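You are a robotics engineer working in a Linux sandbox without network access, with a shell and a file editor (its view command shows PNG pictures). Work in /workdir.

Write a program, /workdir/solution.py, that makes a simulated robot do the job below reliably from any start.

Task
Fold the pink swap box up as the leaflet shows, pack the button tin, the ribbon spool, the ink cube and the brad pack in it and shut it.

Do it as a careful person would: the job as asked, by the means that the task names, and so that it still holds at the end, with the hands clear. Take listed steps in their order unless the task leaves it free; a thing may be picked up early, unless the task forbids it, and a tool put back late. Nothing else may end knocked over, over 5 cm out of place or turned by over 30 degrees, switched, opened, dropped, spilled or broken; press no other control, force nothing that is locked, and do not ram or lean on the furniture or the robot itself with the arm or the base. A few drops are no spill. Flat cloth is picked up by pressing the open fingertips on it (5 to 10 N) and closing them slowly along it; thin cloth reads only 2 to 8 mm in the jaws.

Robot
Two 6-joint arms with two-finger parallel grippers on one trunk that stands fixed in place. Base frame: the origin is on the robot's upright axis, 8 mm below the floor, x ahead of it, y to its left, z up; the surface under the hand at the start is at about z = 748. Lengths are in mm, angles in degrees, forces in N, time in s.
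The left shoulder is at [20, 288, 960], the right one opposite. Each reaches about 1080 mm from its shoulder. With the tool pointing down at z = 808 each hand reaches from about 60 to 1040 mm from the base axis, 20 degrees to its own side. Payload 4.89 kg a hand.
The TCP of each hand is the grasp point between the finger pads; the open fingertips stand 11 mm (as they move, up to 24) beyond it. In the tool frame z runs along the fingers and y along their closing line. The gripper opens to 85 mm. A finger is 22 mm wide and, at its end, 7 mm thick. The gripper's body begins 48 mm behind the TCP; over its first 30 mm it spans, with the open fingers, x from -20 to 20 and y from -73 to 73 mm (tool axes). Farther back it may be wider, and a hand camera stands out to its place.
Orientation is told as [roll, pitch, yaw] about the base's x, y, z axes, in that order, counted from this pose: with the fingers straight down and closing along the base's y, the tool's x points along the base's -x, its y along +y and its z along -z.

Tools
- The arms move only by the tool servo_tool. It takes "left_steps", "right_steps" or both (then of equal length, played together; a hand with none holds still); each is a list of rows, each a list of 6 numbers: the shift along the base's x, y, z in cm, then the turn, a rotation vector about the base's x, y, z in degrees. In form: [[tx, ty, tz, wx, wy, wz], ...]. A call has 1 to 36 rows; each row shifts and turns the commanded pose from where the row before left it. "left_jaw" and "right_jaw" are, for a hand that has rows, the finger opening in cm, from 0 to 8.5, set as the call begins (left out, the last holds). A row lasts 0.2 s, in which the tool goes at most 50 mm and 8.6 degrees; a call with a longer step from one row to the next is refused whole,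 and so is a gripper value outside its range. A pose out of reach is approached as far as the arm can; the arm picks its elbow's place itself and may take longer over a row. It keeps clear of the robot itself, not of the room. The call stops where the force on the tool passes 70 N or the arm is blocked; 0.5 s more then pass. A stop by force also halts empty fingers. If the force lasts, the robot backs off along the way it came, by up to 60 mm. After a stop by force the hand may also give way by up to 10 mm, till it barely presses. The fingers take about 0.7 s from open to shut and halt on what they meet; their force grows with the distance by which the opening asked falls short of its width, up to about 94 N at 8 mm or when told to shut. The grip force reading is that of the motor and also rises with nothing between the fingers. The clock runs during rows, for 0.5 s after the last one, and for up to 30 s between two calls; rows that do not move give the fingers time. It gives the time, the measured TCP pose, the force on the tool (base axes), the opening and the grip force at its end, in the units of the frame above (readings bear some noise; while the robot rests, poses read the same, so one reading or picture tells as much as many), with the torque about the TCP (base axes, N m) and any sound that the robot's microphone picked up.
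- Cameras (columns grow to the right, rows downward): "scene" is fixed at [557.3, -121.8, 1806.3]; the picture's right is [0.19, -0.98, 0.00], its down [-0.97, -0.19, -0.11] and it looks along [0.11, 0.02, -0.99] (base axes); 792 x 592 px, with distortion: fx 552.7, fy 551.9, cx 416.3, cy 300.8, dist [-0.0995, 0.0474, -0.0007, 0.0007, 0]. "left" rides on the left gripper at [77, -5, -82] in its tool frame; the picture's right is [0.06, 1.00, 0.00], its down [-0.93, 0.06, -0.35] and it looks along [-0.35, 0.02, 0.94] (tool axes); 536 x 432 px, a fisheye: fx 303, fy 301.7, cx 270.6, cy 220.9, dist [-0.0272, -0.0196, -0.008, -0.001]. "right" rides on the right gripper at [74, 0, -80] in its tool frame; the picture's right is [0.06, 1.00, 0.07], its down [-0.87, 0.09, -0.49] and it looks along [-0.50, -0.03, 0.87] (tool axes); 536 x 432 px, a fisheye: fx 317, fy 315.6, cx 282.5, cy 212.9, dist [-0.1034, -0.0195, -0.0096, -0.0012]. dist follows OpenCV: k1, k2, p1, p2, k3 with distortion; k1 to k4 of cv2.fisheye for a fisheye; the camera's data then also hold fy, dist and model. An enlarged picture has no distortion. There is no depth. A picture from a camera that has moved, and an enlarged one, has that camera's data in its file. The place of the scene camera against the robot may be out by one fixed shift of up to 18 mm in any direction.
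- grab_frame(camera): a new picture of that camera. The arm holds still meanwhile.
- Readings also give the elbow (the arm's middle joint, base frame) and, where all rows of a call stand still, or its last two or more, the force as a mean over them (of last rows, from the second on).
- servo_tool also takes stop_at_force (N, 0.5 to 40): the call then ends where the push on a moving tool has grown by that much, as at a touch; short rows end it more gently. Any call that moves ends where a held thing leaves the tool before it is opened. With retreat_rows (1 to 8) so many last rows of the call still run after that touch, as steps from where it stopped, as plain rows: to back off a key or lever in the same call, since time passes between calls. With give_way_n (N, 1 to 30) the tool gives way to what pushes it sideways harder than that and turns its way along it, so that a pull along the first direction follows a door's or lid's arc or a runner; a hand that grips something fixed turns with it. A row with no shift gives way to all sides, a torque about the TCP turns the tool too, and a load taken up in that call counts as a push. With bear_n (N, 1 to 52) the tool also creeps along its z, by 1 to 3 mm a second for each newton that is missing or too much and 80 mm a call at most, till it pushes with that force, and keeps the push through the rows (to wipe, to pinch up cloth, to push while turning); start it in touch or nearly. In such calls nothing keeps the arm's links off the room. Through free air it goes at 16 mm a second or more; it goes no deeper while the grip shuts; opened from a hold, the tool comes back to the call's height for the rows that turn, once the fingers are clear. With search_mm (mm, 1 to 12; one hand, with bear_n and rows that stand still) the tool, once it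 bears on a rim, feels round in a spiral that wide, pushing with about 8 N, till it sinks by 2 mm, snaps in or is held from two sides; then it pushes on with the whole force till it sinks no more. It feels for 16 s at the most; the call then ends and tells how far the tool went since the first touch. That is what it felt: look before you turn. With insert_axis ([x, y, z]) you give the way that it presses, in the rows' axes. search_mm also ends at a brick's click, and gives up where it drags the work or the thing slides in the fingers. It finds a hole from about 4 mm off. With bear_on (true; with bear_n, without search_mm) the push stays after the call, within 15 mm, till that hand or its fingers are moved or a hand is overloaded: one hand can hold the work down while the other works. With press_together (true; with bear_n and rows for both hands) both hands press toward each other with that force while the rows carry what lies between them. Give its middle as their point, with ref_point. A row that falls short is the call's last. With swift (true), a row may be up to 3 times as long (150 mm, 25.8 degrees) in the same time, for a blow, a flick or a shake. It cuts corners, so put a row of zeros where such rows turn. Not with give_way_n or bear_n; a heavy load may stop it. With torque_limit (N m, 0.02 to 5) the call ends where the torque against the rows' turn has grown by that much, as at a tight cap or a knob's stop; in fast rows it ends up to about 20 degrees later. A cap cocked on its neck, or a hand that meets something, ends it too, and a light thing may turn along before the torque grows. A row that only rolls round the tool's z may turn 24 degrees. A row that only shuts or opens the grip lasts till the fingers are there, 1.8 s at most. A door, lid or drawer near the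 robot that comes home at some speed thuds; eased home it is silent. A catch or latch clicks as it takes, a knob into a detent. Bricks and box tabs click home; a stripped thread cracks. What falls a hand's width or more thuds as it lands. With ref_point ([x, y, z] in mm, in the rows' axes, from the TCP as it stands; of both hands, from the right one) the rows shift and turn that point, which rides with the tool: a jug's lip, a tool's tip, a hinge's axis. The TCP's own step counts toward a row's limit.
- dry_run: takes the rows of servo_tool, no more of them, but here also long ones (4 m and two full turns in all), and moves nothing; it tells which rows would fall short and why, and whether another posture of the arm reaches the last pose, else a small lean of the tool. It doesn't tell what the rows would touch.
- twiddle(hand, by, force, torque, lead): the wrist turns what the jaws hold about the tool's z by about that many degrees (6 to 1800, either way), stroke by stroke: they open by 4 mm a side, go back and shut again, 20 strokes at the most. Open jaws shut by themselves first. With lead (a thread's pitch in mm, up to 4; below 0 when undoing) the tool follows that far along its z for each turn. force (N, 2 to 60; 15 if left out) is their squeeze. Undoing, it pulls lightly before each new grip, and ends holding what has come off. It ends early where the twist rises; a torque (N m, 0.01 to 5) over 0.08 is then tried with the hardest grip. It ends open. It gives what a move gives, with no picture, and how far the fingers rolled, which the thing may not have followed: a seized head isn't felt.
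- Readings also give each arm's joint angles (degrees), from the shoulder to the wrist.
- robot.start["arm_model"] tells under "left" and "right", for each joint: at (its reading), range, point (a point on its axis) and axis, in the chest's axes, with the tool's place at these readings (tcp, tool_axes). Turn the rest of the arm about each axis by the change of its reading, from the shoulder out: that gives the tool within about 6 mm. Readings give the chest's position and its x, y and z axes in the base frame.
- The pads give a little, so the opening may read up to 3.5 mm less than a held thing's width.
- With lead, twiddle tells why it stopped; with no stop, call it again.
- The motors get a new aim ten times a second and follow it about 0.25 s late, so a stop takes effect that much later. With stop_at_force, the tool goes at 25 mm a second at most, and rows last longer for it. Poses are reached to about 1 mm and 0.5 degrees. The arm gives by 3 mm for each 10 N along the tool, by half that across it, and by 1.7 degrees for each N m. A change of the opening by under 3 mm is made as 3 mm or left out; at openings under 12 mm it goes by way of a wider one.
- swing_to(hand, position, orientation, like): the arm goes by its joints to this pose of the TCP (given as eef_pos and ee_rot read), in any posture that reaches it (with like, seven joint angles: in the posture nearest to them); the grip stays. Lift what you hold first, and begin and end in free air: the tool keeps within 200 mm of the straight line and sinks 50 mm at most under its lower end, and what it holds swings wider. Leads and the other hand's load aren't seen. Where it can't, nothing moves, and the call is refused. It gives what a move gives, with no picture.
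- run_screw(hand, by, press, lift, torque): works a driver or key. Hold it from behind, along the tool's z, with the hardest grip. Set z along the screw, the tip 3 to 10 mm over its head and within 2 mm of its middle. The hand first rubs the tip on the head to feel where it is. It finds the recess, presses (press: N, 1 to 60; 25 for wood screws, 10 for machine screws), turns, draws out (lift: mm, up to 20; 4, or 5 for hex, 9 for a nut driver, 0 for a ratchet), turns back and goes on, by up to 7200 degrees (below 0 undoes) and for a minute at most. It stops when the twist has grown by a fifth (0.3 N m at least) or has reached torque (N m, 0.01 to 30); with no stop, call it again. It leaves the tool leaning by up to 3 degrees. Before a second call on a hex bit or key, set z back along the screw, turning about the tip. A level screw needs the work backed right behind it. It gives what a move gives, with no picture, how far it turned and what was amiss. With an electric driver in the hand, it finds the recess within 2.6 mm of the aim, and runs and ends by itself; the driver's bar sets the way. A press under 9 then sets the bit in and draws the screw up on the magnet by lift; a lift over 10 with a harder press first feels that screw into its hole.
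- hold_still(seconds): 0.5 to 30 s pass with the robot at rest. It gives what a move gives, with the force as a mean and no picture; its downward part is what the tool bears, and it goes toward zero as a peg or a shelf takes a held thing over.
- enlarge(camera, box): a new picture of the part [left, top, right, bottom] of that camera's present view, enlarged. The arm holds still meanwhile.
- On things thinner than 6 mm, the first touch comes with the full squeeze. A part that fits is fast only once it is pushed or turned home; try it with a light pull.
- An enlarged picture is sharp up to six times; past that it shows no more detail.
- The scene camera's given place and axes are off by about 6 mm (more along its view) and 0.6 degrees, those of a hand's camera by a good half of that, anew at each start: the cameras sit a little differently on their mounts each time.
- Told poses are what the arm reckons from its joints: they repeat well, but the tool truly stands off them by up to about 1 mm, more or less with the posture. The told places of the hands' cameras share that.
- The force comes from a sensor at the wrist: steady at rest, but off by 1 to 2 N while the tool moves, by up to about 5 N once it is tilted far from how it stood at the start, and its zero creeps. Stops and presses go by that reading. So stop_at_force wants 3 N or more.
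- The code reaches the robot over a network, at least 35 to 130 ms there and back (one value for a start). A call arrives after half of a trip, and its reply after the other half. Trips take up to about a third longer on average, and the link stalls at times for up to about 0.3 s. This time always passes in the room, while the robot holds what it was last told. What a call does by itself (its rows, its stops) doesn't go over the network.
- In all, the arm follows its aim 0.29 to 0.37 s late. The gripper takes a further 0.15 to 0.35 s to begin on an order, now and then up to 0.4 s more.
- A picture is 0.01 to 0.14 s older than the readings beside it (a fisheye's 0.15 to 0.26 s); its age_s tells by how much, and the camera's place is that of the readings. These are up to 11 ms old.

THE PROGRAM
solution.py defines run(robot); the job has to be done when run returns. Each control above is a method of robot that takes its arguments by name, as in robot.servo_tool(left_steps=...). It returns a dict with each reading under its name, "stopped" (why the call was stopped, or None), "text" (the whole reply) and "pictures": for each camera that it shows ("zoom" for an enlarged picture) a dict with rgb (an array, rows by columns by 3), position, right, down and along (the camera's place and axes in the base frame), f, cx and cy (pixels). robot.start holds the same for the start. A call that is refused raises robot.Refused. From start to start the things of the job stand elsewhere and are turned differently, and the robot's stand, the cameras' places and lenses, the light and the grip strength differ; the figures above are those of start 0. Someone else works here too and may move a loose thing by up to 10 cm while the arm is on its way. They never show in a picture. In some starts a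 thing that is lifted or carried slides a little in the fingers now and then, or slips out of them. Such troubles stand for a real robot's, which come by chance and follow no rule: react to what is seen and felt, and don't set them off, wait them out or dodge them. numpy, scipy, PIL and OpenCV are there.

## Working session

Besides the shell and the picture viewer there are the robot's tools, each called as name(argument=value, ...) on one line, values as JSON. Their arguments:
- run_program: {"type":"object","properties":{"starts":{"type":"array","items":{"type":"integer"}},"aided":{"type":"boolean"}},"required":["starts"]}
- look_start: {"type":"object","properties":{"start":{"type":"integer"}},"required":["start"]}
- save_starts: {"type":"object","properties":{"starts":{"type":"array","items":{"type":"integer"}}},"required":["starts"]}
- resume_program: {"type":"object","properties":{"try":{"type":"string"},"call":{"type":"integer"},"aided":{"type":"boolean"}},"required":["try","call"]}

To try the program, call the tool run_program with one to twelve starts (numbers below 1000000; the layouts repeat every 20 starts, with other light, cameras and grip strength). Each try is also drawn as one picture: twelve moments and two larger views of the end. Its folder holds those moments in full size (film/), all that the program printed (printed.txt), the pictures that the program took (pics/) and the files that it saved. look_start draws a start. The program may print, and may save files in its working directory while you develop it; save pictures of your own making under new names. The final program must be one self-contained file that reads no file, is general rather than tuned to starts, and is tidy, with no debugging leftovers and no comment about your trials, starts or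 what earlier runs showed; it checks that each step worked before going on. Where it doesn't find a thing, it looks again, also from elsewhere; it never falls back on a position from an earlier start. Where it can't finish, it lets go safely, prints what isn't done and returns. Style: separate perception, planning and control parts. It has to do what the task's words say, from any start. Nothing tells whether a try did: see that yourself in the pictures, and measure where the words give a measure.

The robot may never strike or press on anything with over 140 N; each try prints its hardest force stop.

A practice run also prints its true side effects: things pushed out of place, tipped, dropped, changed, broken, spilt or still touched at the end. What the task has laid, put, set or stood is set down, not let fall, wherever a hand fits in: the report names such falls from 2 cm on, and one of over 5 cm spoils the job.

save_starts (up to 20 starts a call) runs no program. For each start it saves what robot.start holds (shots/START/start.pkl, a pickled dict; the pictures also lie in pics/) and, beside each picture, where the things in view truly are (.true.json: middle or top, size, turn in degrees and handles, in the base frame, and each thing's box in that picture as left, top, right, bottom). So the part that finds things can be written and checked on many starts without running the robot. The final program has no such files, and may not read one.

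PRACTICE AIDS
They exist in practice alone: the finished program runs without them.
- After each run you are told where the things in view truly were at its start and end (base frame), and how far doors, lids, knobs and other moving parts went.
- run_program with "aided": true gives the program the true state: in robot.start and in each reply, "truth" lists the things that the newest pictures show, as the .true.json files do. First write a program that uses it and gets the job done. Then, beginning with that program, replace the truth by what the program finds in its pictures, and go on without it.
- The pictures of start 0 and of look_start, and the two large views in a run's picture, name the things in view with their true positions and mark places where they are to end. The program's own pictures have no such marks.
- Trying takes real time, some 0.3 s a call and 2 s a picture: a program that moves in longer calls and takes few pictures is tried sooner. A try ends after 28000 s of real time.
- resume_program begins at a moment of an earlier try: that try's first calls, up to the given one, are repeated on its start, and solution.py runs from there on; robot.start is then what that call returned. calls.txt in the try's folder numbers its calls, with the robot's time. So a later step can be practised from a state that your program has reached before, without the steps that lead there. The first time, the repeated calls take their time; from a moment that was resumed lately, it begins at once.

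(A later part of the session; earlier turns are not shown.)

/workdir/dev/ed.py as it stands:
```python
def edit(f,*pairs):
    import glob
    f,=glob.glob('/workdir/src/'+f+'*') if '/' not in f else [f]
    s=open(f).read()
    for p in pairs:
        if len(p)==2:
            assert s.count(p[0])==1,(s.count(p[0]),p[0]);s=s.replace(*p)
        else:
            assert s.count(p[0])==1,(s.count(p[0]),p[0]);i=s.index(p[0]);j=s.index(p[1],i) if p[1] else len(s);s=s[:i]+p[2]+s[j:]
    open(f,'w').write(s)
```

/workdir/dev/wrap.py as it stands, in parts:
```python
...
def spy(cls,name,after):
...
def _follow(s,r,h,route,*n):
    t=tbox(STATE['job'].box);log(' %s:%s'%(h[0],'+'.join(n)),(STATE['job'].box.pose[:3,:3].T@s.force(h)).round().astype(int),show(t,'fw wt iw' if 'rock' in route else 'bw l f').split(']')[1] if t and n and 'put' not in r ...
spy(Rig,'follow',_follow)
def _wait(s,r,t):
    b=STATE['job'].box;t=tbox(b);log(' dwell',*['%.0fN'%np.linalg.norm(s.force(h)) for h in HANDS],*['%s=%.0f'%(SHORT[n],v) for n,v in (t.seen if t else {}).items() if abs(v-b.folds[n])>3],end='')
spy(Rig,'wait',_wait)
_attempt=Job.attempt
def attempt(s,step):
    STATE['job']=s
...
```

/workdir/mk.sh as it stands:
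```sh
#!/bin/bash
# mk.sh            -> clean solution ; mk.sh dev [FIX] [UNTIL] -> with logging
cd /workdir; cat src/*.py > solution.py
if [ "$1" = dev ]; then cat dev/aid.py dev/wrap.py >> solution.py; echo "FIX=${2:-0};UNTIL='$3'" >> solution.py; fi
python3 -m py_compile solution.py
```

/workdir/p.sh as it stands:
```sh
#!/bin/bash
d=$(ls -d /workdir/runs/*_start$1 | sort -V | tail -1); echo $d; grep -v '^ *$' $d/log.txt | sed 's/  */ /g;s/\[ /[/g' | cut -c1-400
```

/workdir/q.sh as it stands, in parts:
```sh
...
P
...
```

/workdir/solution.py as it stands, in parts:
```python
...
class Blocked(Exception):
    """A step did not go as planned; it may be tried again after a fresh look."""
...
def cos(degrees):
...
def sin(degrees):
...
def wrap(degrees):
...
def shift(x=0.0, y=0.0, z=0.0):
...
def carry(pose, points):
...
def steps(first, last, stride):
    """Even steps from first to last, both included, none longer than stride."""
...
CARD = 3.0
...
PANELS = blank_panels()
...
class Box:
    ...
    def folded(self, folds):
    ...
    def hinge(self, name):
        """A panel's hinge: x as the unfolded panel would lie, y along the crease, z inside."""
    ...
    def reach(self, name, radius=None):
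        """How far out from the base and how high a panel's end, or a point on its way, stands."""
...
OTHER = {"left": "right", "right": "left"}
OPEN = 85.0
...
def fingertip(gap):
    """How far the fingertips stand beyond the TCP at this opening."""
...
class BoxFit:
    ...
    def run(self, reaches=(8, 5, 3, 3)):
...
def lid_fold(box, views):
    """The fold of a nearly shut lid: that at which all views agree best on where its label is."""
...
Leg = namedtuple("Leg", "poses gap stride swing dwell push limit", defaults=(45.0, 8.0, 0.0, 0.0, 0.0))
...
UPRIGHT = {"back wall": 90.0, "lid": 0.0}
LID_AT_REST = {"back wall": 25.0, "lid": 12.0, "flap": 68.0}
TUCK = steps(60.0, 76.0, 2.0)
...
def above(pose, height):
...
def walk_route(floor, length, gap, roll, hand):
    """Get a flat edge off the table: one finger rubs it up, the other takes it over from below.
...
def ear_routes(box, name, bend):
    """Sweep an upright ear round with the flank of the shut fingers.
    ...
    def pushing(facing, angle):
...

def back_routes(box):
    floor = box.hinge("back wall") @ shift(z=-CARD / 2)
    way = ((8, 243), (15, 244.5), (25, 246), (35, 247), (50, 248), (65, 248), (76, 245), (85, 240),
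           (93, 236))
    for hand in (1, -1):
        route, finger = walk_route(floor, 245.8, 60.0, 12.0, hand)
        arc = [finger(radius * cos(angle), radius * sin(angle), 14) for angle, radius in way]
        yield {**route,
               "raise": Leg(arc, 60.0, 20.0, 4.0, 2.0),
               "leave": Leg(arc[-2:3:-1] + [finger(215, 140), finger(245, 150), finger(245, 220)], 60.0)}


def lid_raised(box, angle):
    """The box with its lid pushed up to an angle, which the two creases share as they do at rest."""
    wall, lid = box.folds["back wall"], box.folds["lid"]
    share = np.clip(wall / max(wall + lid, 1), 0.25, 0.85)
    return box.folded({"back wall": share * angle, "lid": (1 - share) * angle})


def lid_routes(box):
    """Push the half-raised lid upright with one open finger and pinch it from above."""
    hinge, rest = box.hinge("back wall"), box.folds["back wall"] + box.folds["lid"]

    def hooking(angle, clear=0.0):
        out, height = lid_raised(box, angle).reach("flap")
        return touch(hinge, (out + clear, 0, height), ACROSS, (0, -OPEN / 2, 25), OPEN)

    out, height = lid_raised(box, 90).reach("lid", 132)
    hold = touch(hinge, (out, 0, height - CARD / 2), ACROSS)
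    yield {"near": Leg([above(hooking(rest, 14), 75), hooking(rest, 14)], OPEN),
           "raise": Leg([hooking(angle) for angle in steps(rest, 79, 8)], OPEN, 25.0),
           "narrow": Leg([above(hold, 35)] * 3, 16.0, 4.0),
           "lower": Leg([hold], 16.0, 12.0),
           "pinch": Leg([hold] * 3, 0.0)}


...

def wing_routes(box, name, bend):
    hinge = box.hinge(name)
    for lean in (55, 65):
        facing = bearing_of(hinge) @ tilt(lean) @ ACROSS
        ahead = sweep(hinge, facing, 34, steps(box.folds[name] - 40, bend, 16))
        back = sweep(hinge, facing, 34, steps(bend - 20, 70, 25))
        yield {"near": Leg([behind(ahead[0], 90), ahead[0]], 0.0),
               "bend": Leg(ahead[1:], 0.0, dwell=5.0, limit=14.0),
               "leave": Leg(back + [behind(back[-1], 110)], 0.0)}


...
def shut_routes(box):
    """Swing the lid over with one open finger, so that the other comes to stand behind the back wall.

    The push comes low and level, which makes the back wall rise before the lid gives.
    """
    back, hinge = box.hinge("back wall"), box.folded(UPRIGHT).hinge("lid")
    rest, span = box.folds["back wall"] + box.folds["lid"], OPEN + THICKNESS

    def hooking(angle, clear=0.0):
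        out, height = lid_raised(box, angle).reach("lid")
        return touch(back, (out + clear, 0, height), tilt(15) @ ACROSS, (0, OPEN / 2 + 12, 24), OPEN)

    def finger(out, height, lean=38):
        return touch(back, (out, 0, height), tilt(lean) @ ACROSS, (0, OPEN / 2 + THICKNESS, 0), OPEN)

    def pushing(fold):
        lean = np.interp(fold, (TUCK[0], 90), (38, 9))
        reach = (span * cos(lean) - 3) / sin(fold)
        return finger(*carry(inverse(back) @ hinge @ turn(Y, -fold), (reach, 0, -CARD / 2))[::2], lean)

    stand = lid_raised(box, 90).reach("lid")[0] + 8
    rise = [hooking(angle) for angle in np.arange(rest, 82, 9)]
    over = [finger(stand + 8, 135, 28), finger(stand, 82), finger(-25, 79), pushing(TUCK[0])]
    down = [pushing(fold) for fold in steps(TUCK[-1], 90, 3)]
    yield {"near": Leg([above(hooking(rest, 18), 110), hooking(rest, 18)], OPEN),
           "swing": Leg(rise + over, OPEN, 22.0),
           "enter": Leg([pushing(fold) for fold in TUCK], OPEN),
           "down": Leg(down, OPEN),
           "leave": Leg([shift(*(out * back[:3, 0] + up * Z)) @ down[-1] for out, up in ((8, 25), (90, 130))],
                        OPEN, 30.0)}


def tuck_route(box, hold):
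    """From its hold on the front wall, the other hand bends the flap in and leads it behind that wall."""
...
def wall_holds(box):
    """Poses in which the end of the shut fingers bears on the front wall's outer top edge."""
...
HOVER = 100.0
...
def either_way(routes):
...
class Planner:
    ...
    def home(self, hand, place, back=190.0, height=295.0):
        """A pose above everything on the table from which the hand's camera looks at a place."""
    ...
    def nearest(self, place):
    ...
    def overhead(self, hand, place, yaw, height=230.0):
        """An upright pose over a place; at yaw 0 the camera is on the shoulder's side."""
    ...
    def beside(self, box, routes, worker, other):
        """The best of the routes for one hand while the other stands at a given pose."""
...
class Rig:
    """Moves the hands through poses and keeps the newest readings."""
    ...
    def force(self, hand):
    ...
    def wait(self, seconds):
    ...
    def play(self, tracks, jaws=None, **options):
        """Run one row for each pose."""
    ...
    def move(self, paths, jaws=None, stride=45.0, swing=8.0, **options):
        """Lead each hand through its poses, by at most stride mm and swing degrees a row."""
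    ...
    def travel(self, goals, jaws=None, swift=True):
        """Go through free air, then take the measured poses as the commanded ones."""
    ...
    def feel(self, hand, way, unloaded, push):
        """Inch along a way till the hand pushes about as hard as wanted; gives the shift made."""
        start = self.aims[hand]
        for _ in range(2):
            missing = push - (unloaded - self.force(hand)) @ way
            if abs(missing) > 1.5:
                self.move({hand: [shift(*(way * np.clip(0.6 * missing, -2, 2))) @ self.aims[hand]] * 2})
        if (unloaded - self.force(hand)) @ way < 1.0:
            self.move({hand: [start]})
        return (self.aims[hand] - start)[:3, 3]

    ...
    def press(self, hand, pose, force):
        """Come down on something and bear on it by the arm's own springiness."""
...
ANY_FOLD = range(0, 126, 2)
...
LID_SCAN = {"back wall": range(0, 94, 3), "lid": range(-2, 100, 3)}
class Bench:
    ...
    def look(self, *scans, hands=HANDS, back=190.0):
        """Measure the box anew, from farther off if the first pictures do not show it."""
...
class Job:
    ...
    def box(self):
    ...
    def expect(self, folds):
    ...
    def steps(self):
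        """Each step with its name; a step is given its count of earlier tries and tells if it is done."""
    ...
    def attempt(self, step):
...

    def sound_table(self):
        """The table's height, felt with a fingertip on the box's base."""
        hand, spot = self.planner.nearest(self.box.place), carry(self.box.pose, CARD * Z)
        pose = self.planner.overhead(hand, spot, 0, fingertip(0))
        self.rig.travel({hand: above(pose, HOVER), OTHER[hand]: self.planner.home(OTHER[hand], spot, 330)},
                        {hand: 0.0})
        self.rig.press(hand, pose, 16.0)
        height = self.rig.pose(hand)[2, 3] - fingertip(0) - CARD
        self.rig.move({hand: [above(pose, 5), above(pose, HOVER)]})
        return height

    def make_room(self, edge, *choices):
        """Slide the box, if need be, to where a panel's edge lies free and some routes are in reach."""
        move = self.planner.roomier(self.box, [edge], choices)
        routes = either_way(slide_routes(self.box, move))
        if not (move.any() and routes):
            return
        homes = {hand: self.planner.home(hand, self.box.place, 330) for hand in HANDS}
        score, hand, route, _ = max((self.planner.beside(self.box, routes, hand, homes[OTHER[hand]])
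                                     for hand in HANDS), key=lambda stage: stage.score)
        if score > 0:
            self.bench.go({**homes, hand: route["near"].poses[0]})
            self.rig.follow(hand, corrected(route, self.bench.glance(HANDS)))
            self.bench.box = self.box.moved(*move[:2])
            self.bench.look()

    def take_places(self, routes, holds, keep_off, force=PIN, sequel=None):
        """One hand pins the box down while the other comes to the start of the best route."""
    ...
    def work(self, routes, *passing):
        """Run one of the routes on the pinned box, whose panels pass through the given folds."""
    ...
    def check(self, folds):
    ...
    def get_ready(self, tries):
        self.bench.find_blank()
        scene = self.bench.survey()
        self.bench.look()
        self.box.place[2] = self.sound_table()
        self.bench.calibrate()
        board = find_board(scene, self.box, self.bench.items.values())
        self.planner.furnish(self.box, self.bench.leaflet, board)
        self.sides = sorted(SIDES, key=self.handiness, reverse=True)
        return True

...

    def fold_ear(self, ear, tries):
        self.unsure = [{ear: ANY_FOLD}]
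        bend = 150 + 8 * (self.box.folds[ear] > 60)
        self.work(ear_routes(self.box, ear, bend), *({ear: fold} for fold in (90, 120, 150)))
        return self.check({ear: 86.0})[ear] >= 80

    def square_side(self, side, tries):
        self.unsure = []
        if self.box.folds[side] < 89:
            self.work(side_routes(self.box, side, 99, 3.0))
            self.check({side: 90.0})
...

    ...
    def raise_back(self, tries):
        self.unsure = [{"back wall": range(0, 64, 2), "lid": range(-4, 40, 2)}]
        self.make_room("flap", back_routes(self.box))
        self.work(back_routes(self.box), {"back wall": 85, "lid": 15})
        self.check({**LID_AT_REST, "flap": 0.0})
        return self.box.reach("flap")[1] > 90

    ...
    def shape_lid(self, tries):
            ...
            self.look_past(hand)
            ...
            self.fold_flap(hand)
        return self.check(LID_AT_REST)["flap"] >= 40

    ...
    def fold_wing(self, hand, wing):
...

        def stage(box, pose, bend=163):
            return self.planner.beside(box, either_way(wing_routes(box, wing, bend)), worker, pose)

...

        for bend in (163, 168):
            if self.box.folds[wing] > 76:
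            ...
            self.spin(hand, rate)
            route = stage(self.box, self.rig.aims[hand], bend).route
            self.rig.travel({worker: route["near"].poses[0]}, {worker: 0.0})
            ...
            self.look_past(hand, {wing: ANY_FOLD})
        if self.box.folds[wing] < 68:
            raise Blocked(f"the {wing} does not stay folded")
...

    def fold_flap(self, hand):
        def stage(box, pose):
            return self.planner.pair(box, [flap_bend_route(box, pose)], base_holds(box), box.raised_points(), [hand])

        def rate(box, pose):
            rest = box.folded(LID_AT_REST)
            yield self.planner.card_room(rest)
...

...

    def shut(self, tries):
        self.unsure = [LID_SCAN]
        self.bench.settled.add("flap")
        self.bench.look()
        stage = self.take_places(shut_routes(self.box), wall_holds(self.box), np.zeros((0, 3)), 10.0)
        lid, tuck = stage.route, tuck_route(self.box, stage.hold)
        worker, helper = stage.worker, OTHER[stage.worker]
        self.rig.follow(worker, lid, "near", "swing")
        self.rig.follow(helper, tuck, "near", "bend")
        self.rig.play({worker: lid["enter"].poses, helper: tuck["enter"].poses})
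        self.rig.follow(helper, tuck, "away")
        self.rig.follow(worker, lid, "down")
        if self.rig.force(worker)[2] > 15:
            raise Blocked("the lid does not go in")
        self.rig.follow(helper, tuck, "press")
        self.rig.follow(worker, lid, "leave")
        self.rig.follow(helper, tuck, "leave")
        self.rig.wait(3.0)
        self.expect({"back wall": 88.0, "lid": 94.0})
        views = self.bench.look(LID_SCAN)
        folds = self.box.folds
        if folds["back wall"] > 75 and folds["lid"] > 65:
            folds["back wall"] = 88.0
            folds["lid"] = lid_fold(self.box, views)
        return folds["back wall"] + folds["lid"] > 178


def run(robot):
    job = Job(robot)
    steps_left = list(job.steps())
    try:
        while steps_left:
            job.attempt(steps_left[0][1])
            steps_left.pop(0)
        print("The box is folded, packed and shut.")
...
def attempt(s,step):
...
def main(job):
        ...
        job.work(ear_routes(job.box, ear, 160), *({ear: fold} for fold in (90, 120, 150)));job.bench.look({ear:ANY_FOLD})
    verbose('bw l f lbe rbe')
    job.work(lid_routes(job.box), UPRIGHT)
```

View /workdir/dev/m.png

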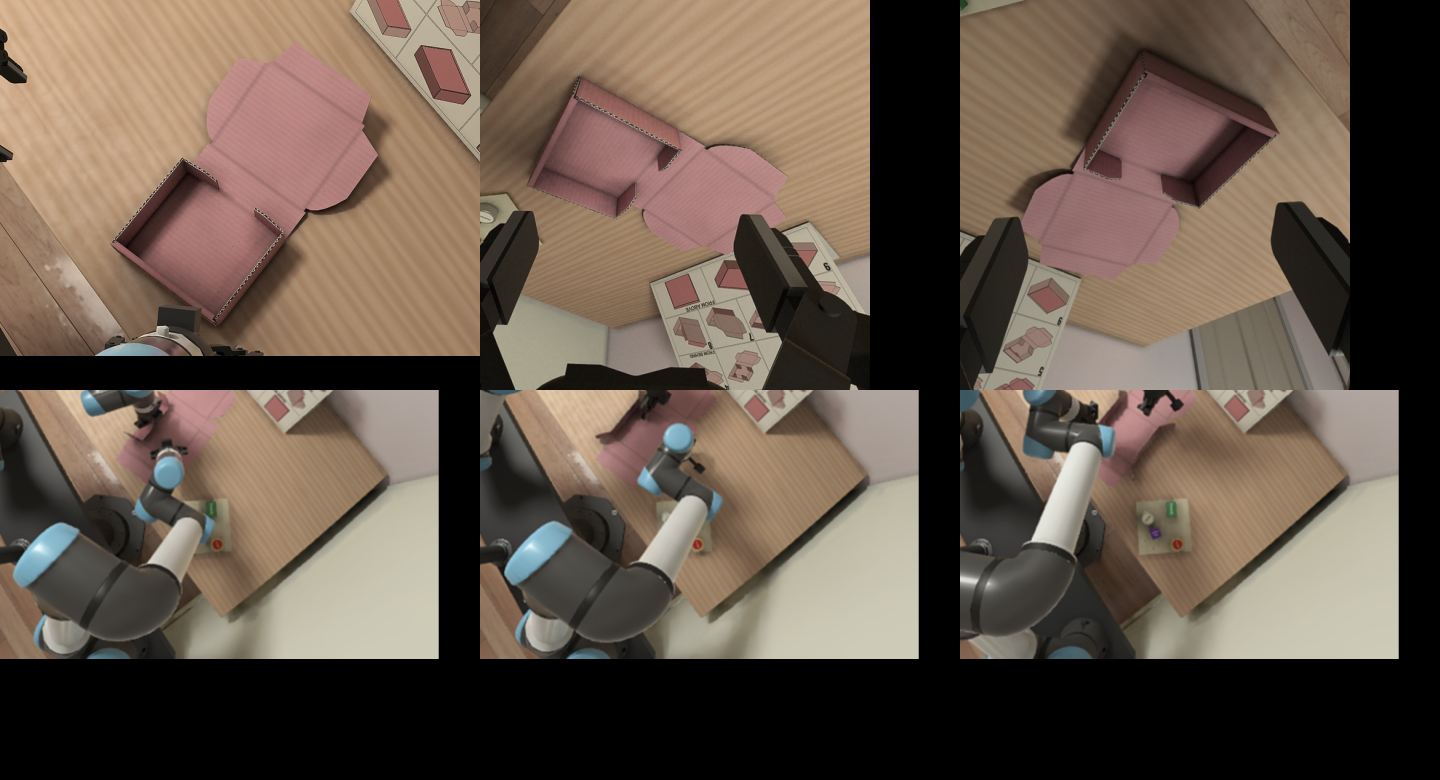

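```bash
cd /workdir && python3 - <<'E'
exec(open('dev/ed.py').read())
edit('30',('def back_routes(box):','def lid_routes','''def back_routes(box):
    """Lift the flap's edge on an arc that draws in, since the card bends at two creases on the way."""
    floor, (out, height) = box.hinge("back wall") @ shift(z=-CARD / 2), box.reach("flap")
    way = ((8, 243), (15, 244), (25, 243.5), (35, 242), (50, 239), (65, 234), (76, 229), (85, 225), (93, 222))
    for hand in (1, -1):
        route, finger = walk_route(floor, 245.8, 60.0, 12.0, hand)
        arc = [finger(radius * cos(angle), radius * sin(angle), 14) for angle, radius in way
               if radius * cos(angle) < out - 4]
        if height > 20:
            route = {"near": Leg([finger(out + 14, height + 80), finger(out + 14, height, 16)], 60.0)}
        yield {**route,
               "raise": Leg(arc, 60.0, 20.0, 4.0, 2.0),
               "leave": Leg(arc[-2:-6:-1] + [finger(215, 135), finger(245, 150), finger(245, 220)], 60.0)}


def wall_share(box):
    """The part of the lid's swing that the back wall's crease takes; the lid's own takes the rest."""
    wall, lid = box.folds["back wall"], box.folds["lid"]
    return np.clip(wall / max(wall + lid, 1), 0.25, 0.85)


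def lid_raised(box, angle):
    wall = wall_share(box) * angle
    return box.folded({"back wall": wall, "lid": angle - wall})


'''),
('''    """Swing the lid over with one open finger, so that''','''    back, hinge = box.hinge("back wall"), box.folded(UPRIGHT)''','''    """Swing the lid over with one open finger, so that the other comes to stand behind the back wall.

    The wings pass over the back ears only while that wall stands, so it is pushed upright first,
    and the stiffer its crease, the more the hand leans to back it up early.
    """
'''),
('def finger(out, height, lean=38):','def finger(out, height, lean):'),
('    stand = lid_raised(box, 90).reach("lid")[0] + 8\n','''           "enter": Leg([pushing(fold) for fold in TUCK], OPEN),''','''    stand, steep = lid_raised(box, 90).reach("lid")[0] + 12, np.interp(wall_share(box), (0.35, 0.65), (55, 42))
    out, height = 4 - span * cos(steep), 40 + span * sin(steep)
    rise = [hooking(angle) for angle in np.arange(rest, 82, 9)]
    over = [finger(0, 65, 25), finger(-18, 98, 38), finger(out + 13, height, steep), finger(out, height, steep)]
    down = [pushing(fold) for fold in steps(TUCK[-1], 90, 3)]
    yield {"near": Leg([above(hooking(rest, 18), 110), hooking(rest, 18)], OPEN),
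           "right": Leg(rise + [finger(stand + 10, 130, 18), finger(stand, 43, 18), finger(2, 43, 18)],
                        OPEN, 18.0, dwell=3.0),
           "swing": Leg(over + [pushing(TUCK[0])], OPEN, 22.0),
'''),
('LID_AT_REST = {"back wall": 25.0, "lid": 12.0, "flap": 68.0}','LID_AT_REST = {"back wall": 25.0, "lid": 14.0}'),
('def wing_routes(box, name, bend):\n    hinge = box.hinge(name)','def wing_routes(box, name):\n    hinge, bend = box.hinge(name), 162'))
edit('60',('self.check({**LID_AT_REST, "flap": 0.0})','self.check(LID_AT_REST)'),
('"lid": range(-4, 40, 2)}]','"lid": range(-4, 50, 2)}]'),
('return self.check(LID_AT_REST)["flap"] >= 40','return self.check({**LID_AT_REST, "flap": 66.0})["flap"] >= 40'),
('rest = box.folded(LID_AT_REST)','rest = lid_raised(box, 40).folded({"flap": 66.0})'),
('''        def stage(box, pose, bend=163):
            return self.planner.beside(box, either_way(wing_routes(box, wing, bend)), worker, pose)''','''        def stage(box, pose):
            return self.planner.beside(box, either_way(wing_routes(box, wing)), worker, pose)'''),
('for bend in (163, 168):','for _ in range(2):'),('stage(self.box, self.rig.aims[hand], bend).route','stage(self.box, self.rig.aims[hand]).route'),
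('if self.box.folds[wing] < 68:','if self.box.folds[wing] < 66:'),
('    def sound_table(self):','    def make_room','''    def tap(self, spot, force):
        """Press a fingertip on a spot given in the box's axes; tells how high it is felt to lie."""
        hand, spot = self.planner.nearest(self.box.place), carry(self.box.pose, spot)
        pose = self.planner.overhead(hand, spot, 0, fingertip(0))
        self.rig.travel({hand: above(pose, HOVER), OTHER[hand]: self.planner.home(OTHER[hand], spot, 330)},
                        {hand: 0.0})
        self.rig.press(hand, pose, force)
        height = self.rig.pose(hand)[2, 3] - fingertip(0)
        self.rig.move({hand: [above(pose, 5), above(pose, HOVER)]})
        return height

'''),('self.box.place[2] = self.sound_table()','self.box.place[2] = self.tap(CARD * Z, 16.0) - CARD'),
('    def shut(self, tries):','def run(robot):','''    def shut(self, tries):
        self.unsure = [LID_SCAN]
        self.bench.settled.add("flap")
        self.bench.look()
        if self.box.folds["back wall"] + self.box.folds["lid"] < 150:
            self.tuck_lid_in()
        else:
            self.tap((0, -52, 53), 20.0)
        self.rig.wait(3.0)
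        self.expect({"back wall": 88.0, "lid": 94.0})
        views = self.bench.look(LID_SCAN)
        folds = self.box.folds
        if folds["back wall"] > 75 and folds["lid"] > 65:
            folds["back wall"] = 88.0
            folds["lid"] = lid_fold(self.box, views)
        return folds["back wall"] + folds["lid"] > 178

    def tuck_lid_in(self):
        stage = self.take_places(shut_routes(self.box), wall_holds(self.box), np.zeros((0, 3)), 10.0)
        lid, tuck = stage.route, tuck_route(self.box, stage.hold)
        worker, helper = stage.worker, OTHER[stage.worker]
        self.rig.follow(worker, lid, "near", "right", "swing")
        self.rig.follow(helper, tuck, "near", "bend")
        self.rig.play({worker: lid["enter"].poses, helper: tuck["enter"].poses})
        self.rig.follow(helper, tuck, "away")
        self.rig.follow(worker, lid, "down")
        if self.rig.force(worker)[2] > 15:
            raise Blocked("the lid does not go in")
        self.rig.follow(helper, tuck, "press")
        self.rig.follow(worker, lid, "leave")
        self.rig.follow(helper, tuck, "leave")


'''))
E
cat > dev/x_shut.py <<'E'
def slow_swing(job):
    R=job.rig;_f=R.follow
    def follow(h,route,*names):
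        if 'swing' in names:
            _f(h,route,'near','right');P=route['swing'].poses
            for part in (P[:2],P[2:3],P[3:]): _f(h,{'s':route['swing']._replace(poses=part)},'s')
        else: _f(h,route,*names)
    R.follow=follow
E
cat dev/x_shut.py - <<'E' | ./rs.sh 052_start9/state_175
def main(job):
    slow_swing(job)
    for k in (0,1,-1): job.attempt(job.todo[k][1])
E
grep -c wall_share solution.py
```

```text
3
```

resume_program(try="052_start9", call=175, aided=true)

```text
start 9: the program ran to its end; ended at 616 s after 169 calls; force stops 1, the hardest at 76 N; side effects: none; picture: runs/056_start9/film.png
truly, at the start (base frame, mm): pink swap box middle [544.0, 93.0, 747.0], turned -70.0 degrees; button tin middle [441.0, -205.0, 761.0], turned 14.0 degrees; pink swap box inside top [545.0, 94.0, 748.0], turned -70.0 degrees; ribbon spool middle [474.0, -332.0, 761.0], turned 78.0 degrees; ink cube middle [434.0, -261.0, 761.0], turned -11.0 degrees; brad pack middle [524.0, -224.0, 760.0], turned -120.0 degrees; supplies board middle [471.0, -258.0, 748.0], turned -120.0 degrees; pink swap box back wall middle [644.0, 129.0, 747.0], turned to -0.0 degrees (shut 90.0, open 0.0); pink swap box left side middle [505.0, 203.0, 747.0], turned to 0.0 degrees (shut 90.0, open 0.0); pink swap box front wall middle [443.0, 57.0, 747.0], turned to -0.0 degrees (shut 90.0, open 0.0); pink swap box right side middle [583.0, -17.0, 747.0], turned to 0.0 degrees (shut 90.0, open 0.0); pink swap box left back ear middle [605.0, 238.0, 747.0], turned to 0.0 degrees (shut 90.0, open 0.0); pink swap box wall top middle [417.0, 47.0, 747.0], turned to -0.0 degrees (shut 90.0, open 0.0); pink swap box left front ear middle [403.0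, 166.0, 747.0], turned to -0.0 degrees (shut 90.0, open 0.0); pink swap box right back ear middle [683.0, 19.0, 747.0], turned to 0.0 degrees (shut 90.0, open 0.0); pink swap box inner wall middle [390.0, 38.0, 747.0], turned to -0.0 degrees (shut 90.0, open 0.0)
truly, at the end (base frame, mm): pink swap box middle [692.0, 88.0, 747.0], turned 95.0 degrees; button tin middle [441.0, -205.0, 761.0], turned 14.0 degrees; pink swap box inside top [690.0, 87.0, 748.0], turned 95.0 degrees; ribbon spool middle [474.0, -332.0, 761.0], turned 78.0 degrees; ink cube middle [434.0, -261.0, 761.0], turned -11.0 degrees; brad pack middle [524.0, -224.0, 760.0], turned -120.0 degrees; pink swap box right lid wing middle [521.0, 163.0, 830.0], turned to 84.3 degrees (shut 90.0, open 0.0); pink swap box lid flap middle [479.0, 71.0, 894.0], turned to 65.8 degrees (shut 90.0, open 0.0); pink swap box left lid wing middle [535.0, -12.0, 830.0], turned to 90.6 degrees (shut 90.0, open 0.0); pink swap box lid middle [515.0, 74.0, 815.0], turned to 44.1 degrees (shut 90.0, open 0.0); pink swap box right back ear middle [606.0, 145.0, 772.0], turned to 84.5 degrees (shut 90.0, open 0.0); pink swap box left back ear middle [616.0, 17.0, 772.0], turned to 84.9 degrees (shut 90.0, open 0.0); pink swap box left side middle [699.0, -4.0, 772.0], turned to 89.2 degrees (shut 90.0, open 0.0); pink swap box right side middle [684.0, 179.0, 772.0], turned to 89.0 degrees (shut 90.0, open 0.0); pink swap box back wall middle [585.0, 79.0, 750.0], turned to 8.8 degrees (shut 90.0, open 0.0); pink swap box wall top middle [770.0, 94.0, 797.0], turned to 87.9 degrees (shut 90.0, open 0.0)
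truly, parts that move: pink swap box back wall turns from 90 (shut) to 0 (open) degrees: -0 at the start, -0 to 30.5 on the way, 8.8 at the end; pink swap box left side turns from 90 (shut) to 0 (open) degrees: 0 at the start, 0 to 90.7 on the way, 89.2 at the end; pink swap box front wall turns from 90 (shut) to 0 (open) degrees: -0 at the start, -0 to 90.6 on the way, 89.4 at the end; pink swap box right side turns from 90 (shut) to 0 (open) degrees: 0 at the start, 0 to 90 on the way, 89 at the end; pink swap box left back ear turns from 90 (shut) to 0 (open) degrees: 0 at the start, 0 to 96.9 on the way, 84.9 at the end; pink swap box wall top turns from 90 (shut) to 0 (open) degrees: -0 at the start, -0 to 87.9 on the way, 87.9 at the end; pink swap box left front ear turns from 90 (shut) to 0 (open) degrees: -0 at the start, -0 to 90.3 on the way, 89.6 at the end; pink swap box right back ear turns from 90 (shut) to 0 (open) degrees: 0 at the start, 0 to 97.5 on the way, 84.5 at the end
```

```bash
cd /workdir && ./p.sh 9 | head -30
```

```text
/workdir/runs/056_start9
# raise_back t=332 c0 room [-75. -15.] gl 1.0 0.77 l: [0 0 2] 
 L1 0.92 fw=90 wt=90 iw=90 ls=90 rs=90 lfe=90 rfe=90 lbe=85 rbe=85
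 gl 2.0 0.93 press r 28N feel 1.0mm 3.2N feel 2.0mm 8.5N dwell 1N 29N l=26 l: [-1 -1 0] 
 L2 0.92 bw=2 l=27 f=-3
# shape_lid t=378 c30 gl 1.1 0.95 press r 28N l: [0 2 0] 
 L3 0.92 bw=12 l=78 f=2 rw=2
 room [15. -15.] spin -135 [15. -15.] l: [-1 1 0] dwell 4N 6N lw=154 l=77 bw=12 r: [-2 -1 -1] 
 L4 0.83 bw=8(-4) l=81(+4) f=10(+9) lw=72(-18) rw=4(+4)
 spin 0 [0. 0.] l: [1 1 0] dwell 3N 6N lw=152 l=76 bw=13 rw=0 r: [-2 -1 -1] 
 L5 err [-1. 2.6 0.1 0.5] 0.83 bw=8(-5) l=83(+6) f=9(+9) lw=66(-25) rw=4(+4)
 spin 150 [0. 0.] l: [0 1 0] dwell 3N 5N rw=148 l=78 lw=91 bw=12 r: [1 1 0] 
 L6 0.69 bw=8(-4) l=81 f=2 lw=66(-25) rw=87
 spin -210 [0. 0.] l: [1 1 0] 
 L7 0.90 bw=11 l=77 f=-1 lw=66(-24)
 press r 28N dwell 10N 28N f=116 l=15 lw=90 l: [0 0 3] 
 L8 0.91 l=33 f=56 lw=84(-6)
# shut t=524 c92 
 L9 0.91 lw=84(-6)
 gl 1.0 0.81 press r 6N dwell 2N 3N l=47 bw=17 l:near+right [0 0 -2] t0 bw=17 l=47 l:s [1 0 -4] t6 bw=17 l=47 l:s [2 0 -4] t8 bw=19 l=49 l:s [0 1 -3] t0 bw=28 l=69 r:near+bend [1 -2 -1] t0 bw=28 l=68 f=66 r:away [2 -1 -2] t0 bw=13 l=92 f=66 l:down [6 43 35] t0 bw=14 l=91 f=66 BLOCKED the lid does not go in
 L10 moved [115. 11. -0.] 0.82 bw=6 l=49(+4) f=56(-10) lw=84(-7)
# shut 1 t=565 c118 
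 L11 0.81 l=49(+4) f=56(-10) lw=84(-7)
 gl 1.1 0.67 press l 14N
 STOP@130 stopped (right hand): the force on the tool passed its limit at 76 N (the readings are from after the stop); the commanded pose is now the measured one []
 dwell 3N 2N l=58 bw=18 lw=91 r:near+right [0 2 0] t0 bw=18 l=58 r:s [0 2 -1] t5 bw=18 l=58 r:s [-1 2 0] t8 bw=20 l=62 r:s [0 3 0] t1 bw=29 l=81 l:near+bend [0 0 3] t1 bw=28 l=78 f=66 l:away [0 1 3] t0 bw=28 l=82 f=66 r:down [-6 36 30] t0 bw=29 l=82 f=66 BLOCKED the lid does not go in
 STOP@141 None ['left hand out of reach, approached as far as the arm can: row 8 (row 8: joint 3 at its end (1 is at the shoulder); short by 19.0 mm and 0.0 degrees)']
 L12 moved [93. 8. 0.] 0.84 l=47 f=56(-10) lw=84(-7)
# shut 2 t=604 c145 
 L13 0.82 f=56(-10) lw=84(-7)
```

```bash
cd /workdir && python3 - <<'E'
exec(open('dev/ed.py').read())
edit('60',('    def fold_ear(self, ear, tries):','    def square_side','''    def fold_ear(self, ear, tries):
        """A back ear has to end quite square, or it would overhang the back wall's crease and wedge it."""
        self.unsure = [{ear: ANY_FOLD}]
        bend, least = (161, 88) if "back" in ear else (154, 82)
        bend += 5 * (self.box.folds[ear] > 60)
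        self.work(ear_routes(self.box, ear, bend), *({ear: fold} for fold in (90, 120, bend)))
        return self.check({ear: 89.0, PANELS[ear].parent: 85.0})[ear] >= least

'''),('np.zeros((0, 3)), 10.0)','np.zeros((0, 3)), 14.0)'))
edit('dev/wrap.py',("spy(Rig,'follow',_follow)\n","""spy(Rig,'follow',_follow)
_f2=Rig.follow
def _split(s,h,route,*n):
    for part in ([n[:-1],n[-1:]] if 'swing' in n else [n]): _f2(s,h,route,*part)
Rig.follow=_split
"""),("'bw l f')","'bw l f lbe rbe')"))
E
./mk.sh dev && grep -c "wedge it" solution.py
```

```text
1
```

run_program(starts=[9,38], aided=true)

```text
start 9: the program ran to its end; ended at 446 s after 249 calls; force stops 0; side effects: swap left dust is still touched; picture: runs/057_start9/film.png
truly, at the start (base frame, mm): pink swap box middle [544.0, 93.0, 747.0], turned -70.0 degrees; button tin middle [441.0, -205.0, 761.0], turned 14.0 degrees; pink swap box inside top [545.0, 94.0, 748.0], turned -70.0 degrees; ribbon spool middle [474.0, -332.0, 761.0], turned 78.0 degrees; ink cube middle [434.0, -261.0, 761.0], turned -11.0 degrees; brad pack middle [524.0, -224.0, 760.0], turned -120.0 degrees; supplies board middle [471.0, -258.0, 748.0], turned -120.0 degrees; pink swap box back wall middle [644.0, 129.0, 747.0], turned to -0.0 degrees (shut 90.0, open 0.0); pink swap box left side middle [505.0, 203.0, 747.0], turned to 0.0 degrees (shut 90.0, open 0.0); pink swap box front wall middle [443.0, 57.0, 747.0], turned to -0.0 degrees (shut 90.0, open 0.0); pink swap box right side middle [583.0, -17.0, 747.0], turned to 0.0 degrees (shut 90.0, open 0.0); pink swap box left back ear middle [605.0, 238.0, 747.0], turned to 0.0 degrees (shut 90.0, open 0.0); pink swap box wall top middle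 [417.0, 47.0, 747.0], turned to -0.0 degrees (shut 90.0, open 0.0); pink swap box left front ear middle [403.0, 166.0, 747.0], turned to -0.0 degrees (shut 90.0, open 0.0); pink swap box right back ear middle [683.0, 19.0, 747.0], turned to 0.0 degrees (shut 90.0, open 0.0); pink swap box inner wall middle [390.0, 38.0, 747.0], turned to -0.0 degrees (shut 90.0, open 0.0)
truly, at the end (base frame, mm): pink swap box middle [298.0, 195.0, 775.0], turned 15.0 degrees; button tin middle [441.0, -205.0, 761.0], turned 14.0 degrees; pink swap box inside top [298.0, 197.0, 777.0], turned 15.0 degrees; ribbon spool middle [474.0, -332.0, 761.0], turned 78.0 degrees; ink cube middle [434.0, -261.0, 761.0], turned -11.0 degrees; brad pack middle [524.0, -224.0, 760.0], turned -120.0 degrees; pink swap box lid flap middle [279.0, 438.0, 912.0], turned to 0.1 degrees (shut 90.0, open 0.0); pink swap box right lid wing middle [369.0, 402.0, 809.0], turned to 0.1 degrees (shut 90.0, open 0.0); pink swap box lid middle [272.0, 374.0, 840.0], turned to 42.6 degrees (shut 90.0, open 0.0); pink swap box left lid wing middle [202.0, 341.0, 880.0], turned to 96.9 degrees (shut 90.0, open 0.0); pink swap box right back ear middle [343.0, 289.0, 779.0], turned to 89.0 degrees (shut 90.0, open 0.0); supplies board middle [471.0, -258.0, 748.0], turned -120.0 degrees; pink swap box back wall middle [271.0, 299.0, 779.0], turned to 9.0 degrees (shut 90.0, open 0.0); pink swap box left back ear middle [227.0, 258.0, 818.0], turned to 88.1 degrees (shut 90.0, open 0.0); pink swap box right side middle [389.0, 220.0, 770.0], turned to 90.3 degrees (shut 90.0, open 0.0); pink swap box left side middle [222.0, 175.0, 828.0], turned to 91.4 degrees (shut 90.0, open 0.0)
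truly, parts that move: pink swap box back wall turns from 90 (shut) to 0 (open) degrees: -0 at the start, -0.1 to 18.1 on the way, 9 at the end; pink swap box left side turns from 90 (shut) to 0 (open) degrees: 0 at the start, 0 to 159.4 on the way, 91.4 at the end; pink swap box front wall turns from 90 (shut) to 0 (open) degrees: -0 at the start, -0 to 90.5 on the way, 89.4 at the end; pink swap box right side turns from 90 (shut) to 0 (open) degrees: 0 at the start, 0 to 159.3 on the way, 90.3 at the end; pink swap box left back ear turns from 90 (shut) to 0 (open) degrees: 0 at the start, -73.7 to 152.8 on the way, 88.1 at the end; pink swap box wall top turns from 90 (shut) to 0 (open) degrees: -0 at the start, -0 to 98.6 on the way, 92.1 at the end; pink swap box left front ear turns from 90 (shut) to 0 (open) degrees: -0 at the start, -73.7 to 150.5 on the way, 89.6 at the end; pink swap box right back ear turns from 90 (shut) to 0 (open) degrees: 0 at the start, -73.5 to 153.6 on the way, 89 at the end
Stopped: the box is not to be seen. Not done: fold the lid's wings and flap; pack the button tin; pack the ribbon spool; pack the ink cube; pack the brad pack; shut the box.

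start 38: the program ran to its end; ended at 208 s after 117 calls; force stops 0; side effects: none; picture: runs/057_start38/film.png
truly, at the start (base frame, mm): pink swap box middle [780.0, 248.0, 733.0], turned 151.0 degrees; button tin middle [872.0, -94.0, 748.0], turned -65.0 degrees; pink swap box inside top [779.0, 246.0, 735.0], turned 151.0 degrees; ribbon spool middle [911.0, -198.0, 748.0], turned 164.0 degrees; ink cube middle [844.0, -146.0, 748.0], turned -33.0 degrees; brad pack middle [969.0, -108.0, 747.0], turned -52.0 degrees; pink swap box right side middle [677.0, 304.0, 733.0], turned to 0.0 degrees (shut 90.0, open 0.0); pink swap box right back ear middle [626.0, 210.0, 733.0], turned to 0.0 degrees (shut 90.0, open 0.0); pink swap box back wall middle [728.0, 154.0, 733.0], turned to -0.0 degrees (shut 90.0, open 0.0); pink swap box right front ear middle [729.0, 398.0, 733.0], turned to -0.0 degrees (shut 90.0, open 0.0); pink swap box right lid wing middle [585.0, 113.0, 733.0], turned to 0.0 degrees (shut 90.0, open 0.0); pink swap box front wall middle [831.0, 341.0, 733.0], turned to -0.0 degrees (shut 90.0, open 0.0); pink swap box lid middle [679.0, 65.0, 733.0], turned to 0.0 degrees (shut 90.0, open 0.0); pink swap box wall top middle [845.0, 366.0, 733.0], turned to -0.0 degrees (shut 90.0, open 0.0); pink swap box lid flap middle [633.0, -20.0, 733.0], turned to 0.0 degrees (shut 90.0, open 0.0); pink swap box inner wall middle [858.0, 391.0, 733.0], turned to -0.0 degrees (shut 90.0, open 0.0)
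truly, at the end (base frame, mm): pink swap box middle [784.0, 248.0, 734.0], turned 152.0 degrees; button tin middle [872.0, -94.0, 748.0], turned -65.0 degrees; pink swap box inside top [783.0, 247.0, 735.0], turned 152.0 degrees; ribbon spool middle [911.0, -198.0, 748.0], turned 164.0 degrees; ink cube middle [844.0, -146.0, 748.0], turned -33.0 degrees; brad pack middle [969.0, -108.0, 747.0], turned -52.0 degrees; pink swap box right side middle [706.0, 290.0, 759.0], turned to 96.0 degrees (shut 90.0, open 0.0); pink swap box lid middle [685.0, 65.0, 734.0], turned to -0.0 degrees (shut 90.0, open 0.0); pink swap box right back ear middle [642.0, 213.0, 760.0], turned to -44.5 degrees (shut 90.0, open 0.0); pink swap box right front ear middle [735.0, 387.0, 761.0], turned to -44.5 degrees (shut 90.0, open 0.0); pink swap box right lid wing middle [590.0, 113.0, 734.0], turned to -0.0 degrees (shut 90.0, open 0.0); pink swap box lid flap middle [638.0, -20.0, 733.0], turned to 0.0 degrees (shut 90.0, open 0.0); pink swap box back wall middle [733.0, 154.0, 734.0], turned to 0.0 degrees (shut 90.0, open 0.0); pink swap box left lid wing middle [776.0, 12.0, 734.0], turned to 0.0 degrees (shut 90.0, open 0.0); pink swap box left back ear middle [836.0, 99.0, 734.0], turned to 0.0 degrees (shut 90.0, open 0.0); pink swap box front wall middle [835.0, 342.0, 734.0], turned to 0.0 degrees (shut 90.0, open 0.0)
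truly, parts that move: pink swap box right side turns from 90 (shut) to 0 (open) degrees: 0 at the start, 0 to 160.8 on the way, 96 at the end; pink swap box right back ear turns from 90 (shut) to 0 (open) degrees: 0 at the start, -78.4 to 0 on the way, -44.5 at the end; pink swap box back wall turns from 90 (shut) to 0 (open) degrees: -0 at the start, -0 to -0 on the way, 0 at the end; pink swap box right front ear turns from 90 (shut) to 0 (open) degrees: -0 at the start, -78.4 to -0 on the way, -44.5 at the end; pink swap box right lid wing turns from 90 (shut) to 0 (open) degrees: 0 at the start, 0 to 0 on the way, -0 at the end; pink swap box front wall turns from 90 (shut) to 0 (open) degrees: -0 at the start, -0 to -0 on the way, 0 at the end; pink swap box lid turns from 90 (shut) to 0 (open) degrees: 0 at the start, 0 to 0 on the way, -0 at the end; pink swap box wall top turns from 90 (shut) to 0 (open) degrees: -0 at the start, -0 to -0 on the way, -0 at the end
Stopped: it did not come out right. Not done: raise one side; raise the other side; fold in the left front ear; fold in the left back ear; fold in the right front ear; fold in the right back ear; square the left side; square the right side; raise the front wall; lock the front wall over the ears; raise the back wall; fold the lid's wings and flap; pack the button tin; pack the ribbon spool; pack the ink cube; pack the brad pack; shut the box.
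```

```bash
cd /workdir && ./q.sh 9 38 | cut -c1-700; for s in 9 38; do ./p.sh $s | grep -o '[lr][fb]e=1[0-9][0-9]' | head -4 | xargs; ./p.sh $s | sed -n '/# raise_back/,/# shape/p;/# shut/,+4p' | tail -9; done
```

```text
== 057_start9 Stopped: the box is not to be seen. Not done: fold the lid's wings and flap; pack the butt
# get_ready t=0 c0 I1 bra [-0.1 -2.3 0.3] I2 ink [-0.7 -1.8 0.7] I3 rib [-0.4 -1.6] I4 but None I5 but None I6 but [-2.1 -4.2] ¶ L7 err [-2.2 -2.6 -0.6 -0.1] 0.85 ¶ press l 18N ¶ L8 err [-2.5 -3.2 0. -0.2] 0.65 ¶ 
# shape_lid t=367 c203 gl 2.1 0.87 press r 28N l: [-2 1 0] ¶ L21 0.89 bw=15 l=75 lw=-1 ¶ room [15. -15.] spin -135 [15. -15.] l: [0 1 0] dwell 4N 5N lw=156 r: [-1 -1 -1] ¶ L22 err [-1.9 2.4 0.4 0.6] 0.84 bw=12(-4) l=77(+4) f=9(+8) lw=64(-27) rw=4(+4) ¶ spin 0 [0. 0.] l: [0 0 0] dwell 3N 4N lw=155 rw=0 r: [-1 -1 -2] ¶ L23 0.75 l=74 f=16(+16) lw=64(-29) rw=14(+14) ¶ BLOCKED the left wing does not stay folded ¶ L24 None None None ¶ L25 None None None ¶ L26 None None None ¶ real 654.0056166648865 ¶ 
  looks min 0.65 glance min 0.74 | squeezes 1 rocks 1 | wings ['lw=156', 'lw=155'] | end  None None None
== 057_start38 Stopped: it did not come out right. Not done: raise one side; raise the other side; fold i
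# raise_side 0 t=22 c18 room [-105. -180.] gl 1.5 0.93 press r 25N feel 0.0mm 3.4N feel -2.0mm 5.6N dwell 11N 24N rs=159 rbe=-73 rfe=-73 l: [0 0 -1] ¶ L7 0.76 rs=-13(-106) rfe=9(+49) rbe=-14(+26) ¶ 
# raise_side 0 1 t=62 c38 room [-105. -180.] gl 1.4 0.66 press r 24N feel 0.0mm 2.4N feel 4.0mm 1.9N dwell 17N 22N rs=161 rbe=-78 rfe=-78 l: [0 0 -1] ¶ L8 0.75 rs=24(-72) rfe=3(+48) rbe=-11(+34) ¶ 
# raise_side 0 2 t=100 c59 room [-105. -180.] gl 1.3 0.69 press r 24N dwell 13N 24N rs=160 rbe=-76 rfe=-76 l: [0 0 0] ¶ L9 0.77 rs=-5(-101) rfe=5(+50) rbe=39(+83) ¶ 
# raise_side 0 3 t=127 c73 room [-105. -180.] gl 1.3 0.70 press r 24N feel 0.0mm 3.2N feel 0.0mm -3.2N dwell 15N 23N rs=160 rfe=-77 rbe=-77 l: [0 0 0] ¶ L10 0.77 rs=-5(-101) rfe=5(+49) rbe=43(+87) ¶ 
  looks min 0.75 glance min 0.66 | squeezes 0 rocks 0 | wings [] | end  0.77 rs=-5(-101) rfe=6(+50) rbe=43(+87)
lfe=150 lbe=152 rfe=147 rbe=154
# raise_back t=324 c175 room [-75. -15.] gl 0.1 0.74 l: [1 0 1] 
 L19 0.94 wt=90 iw=90 ls=90 lfe=90 rfe=90
 gl 1.9 0.91 press r 26N feel 0.0mm 2.7N feel 0.0mm 6.5N dwell 1N 27N l: [-1 -1 0] 
 L20 0.94 bw=9 l=38
# shape_lid t=367 c203 gl 2.1 0.87 press r 28N l: [-2 1 0] 
```

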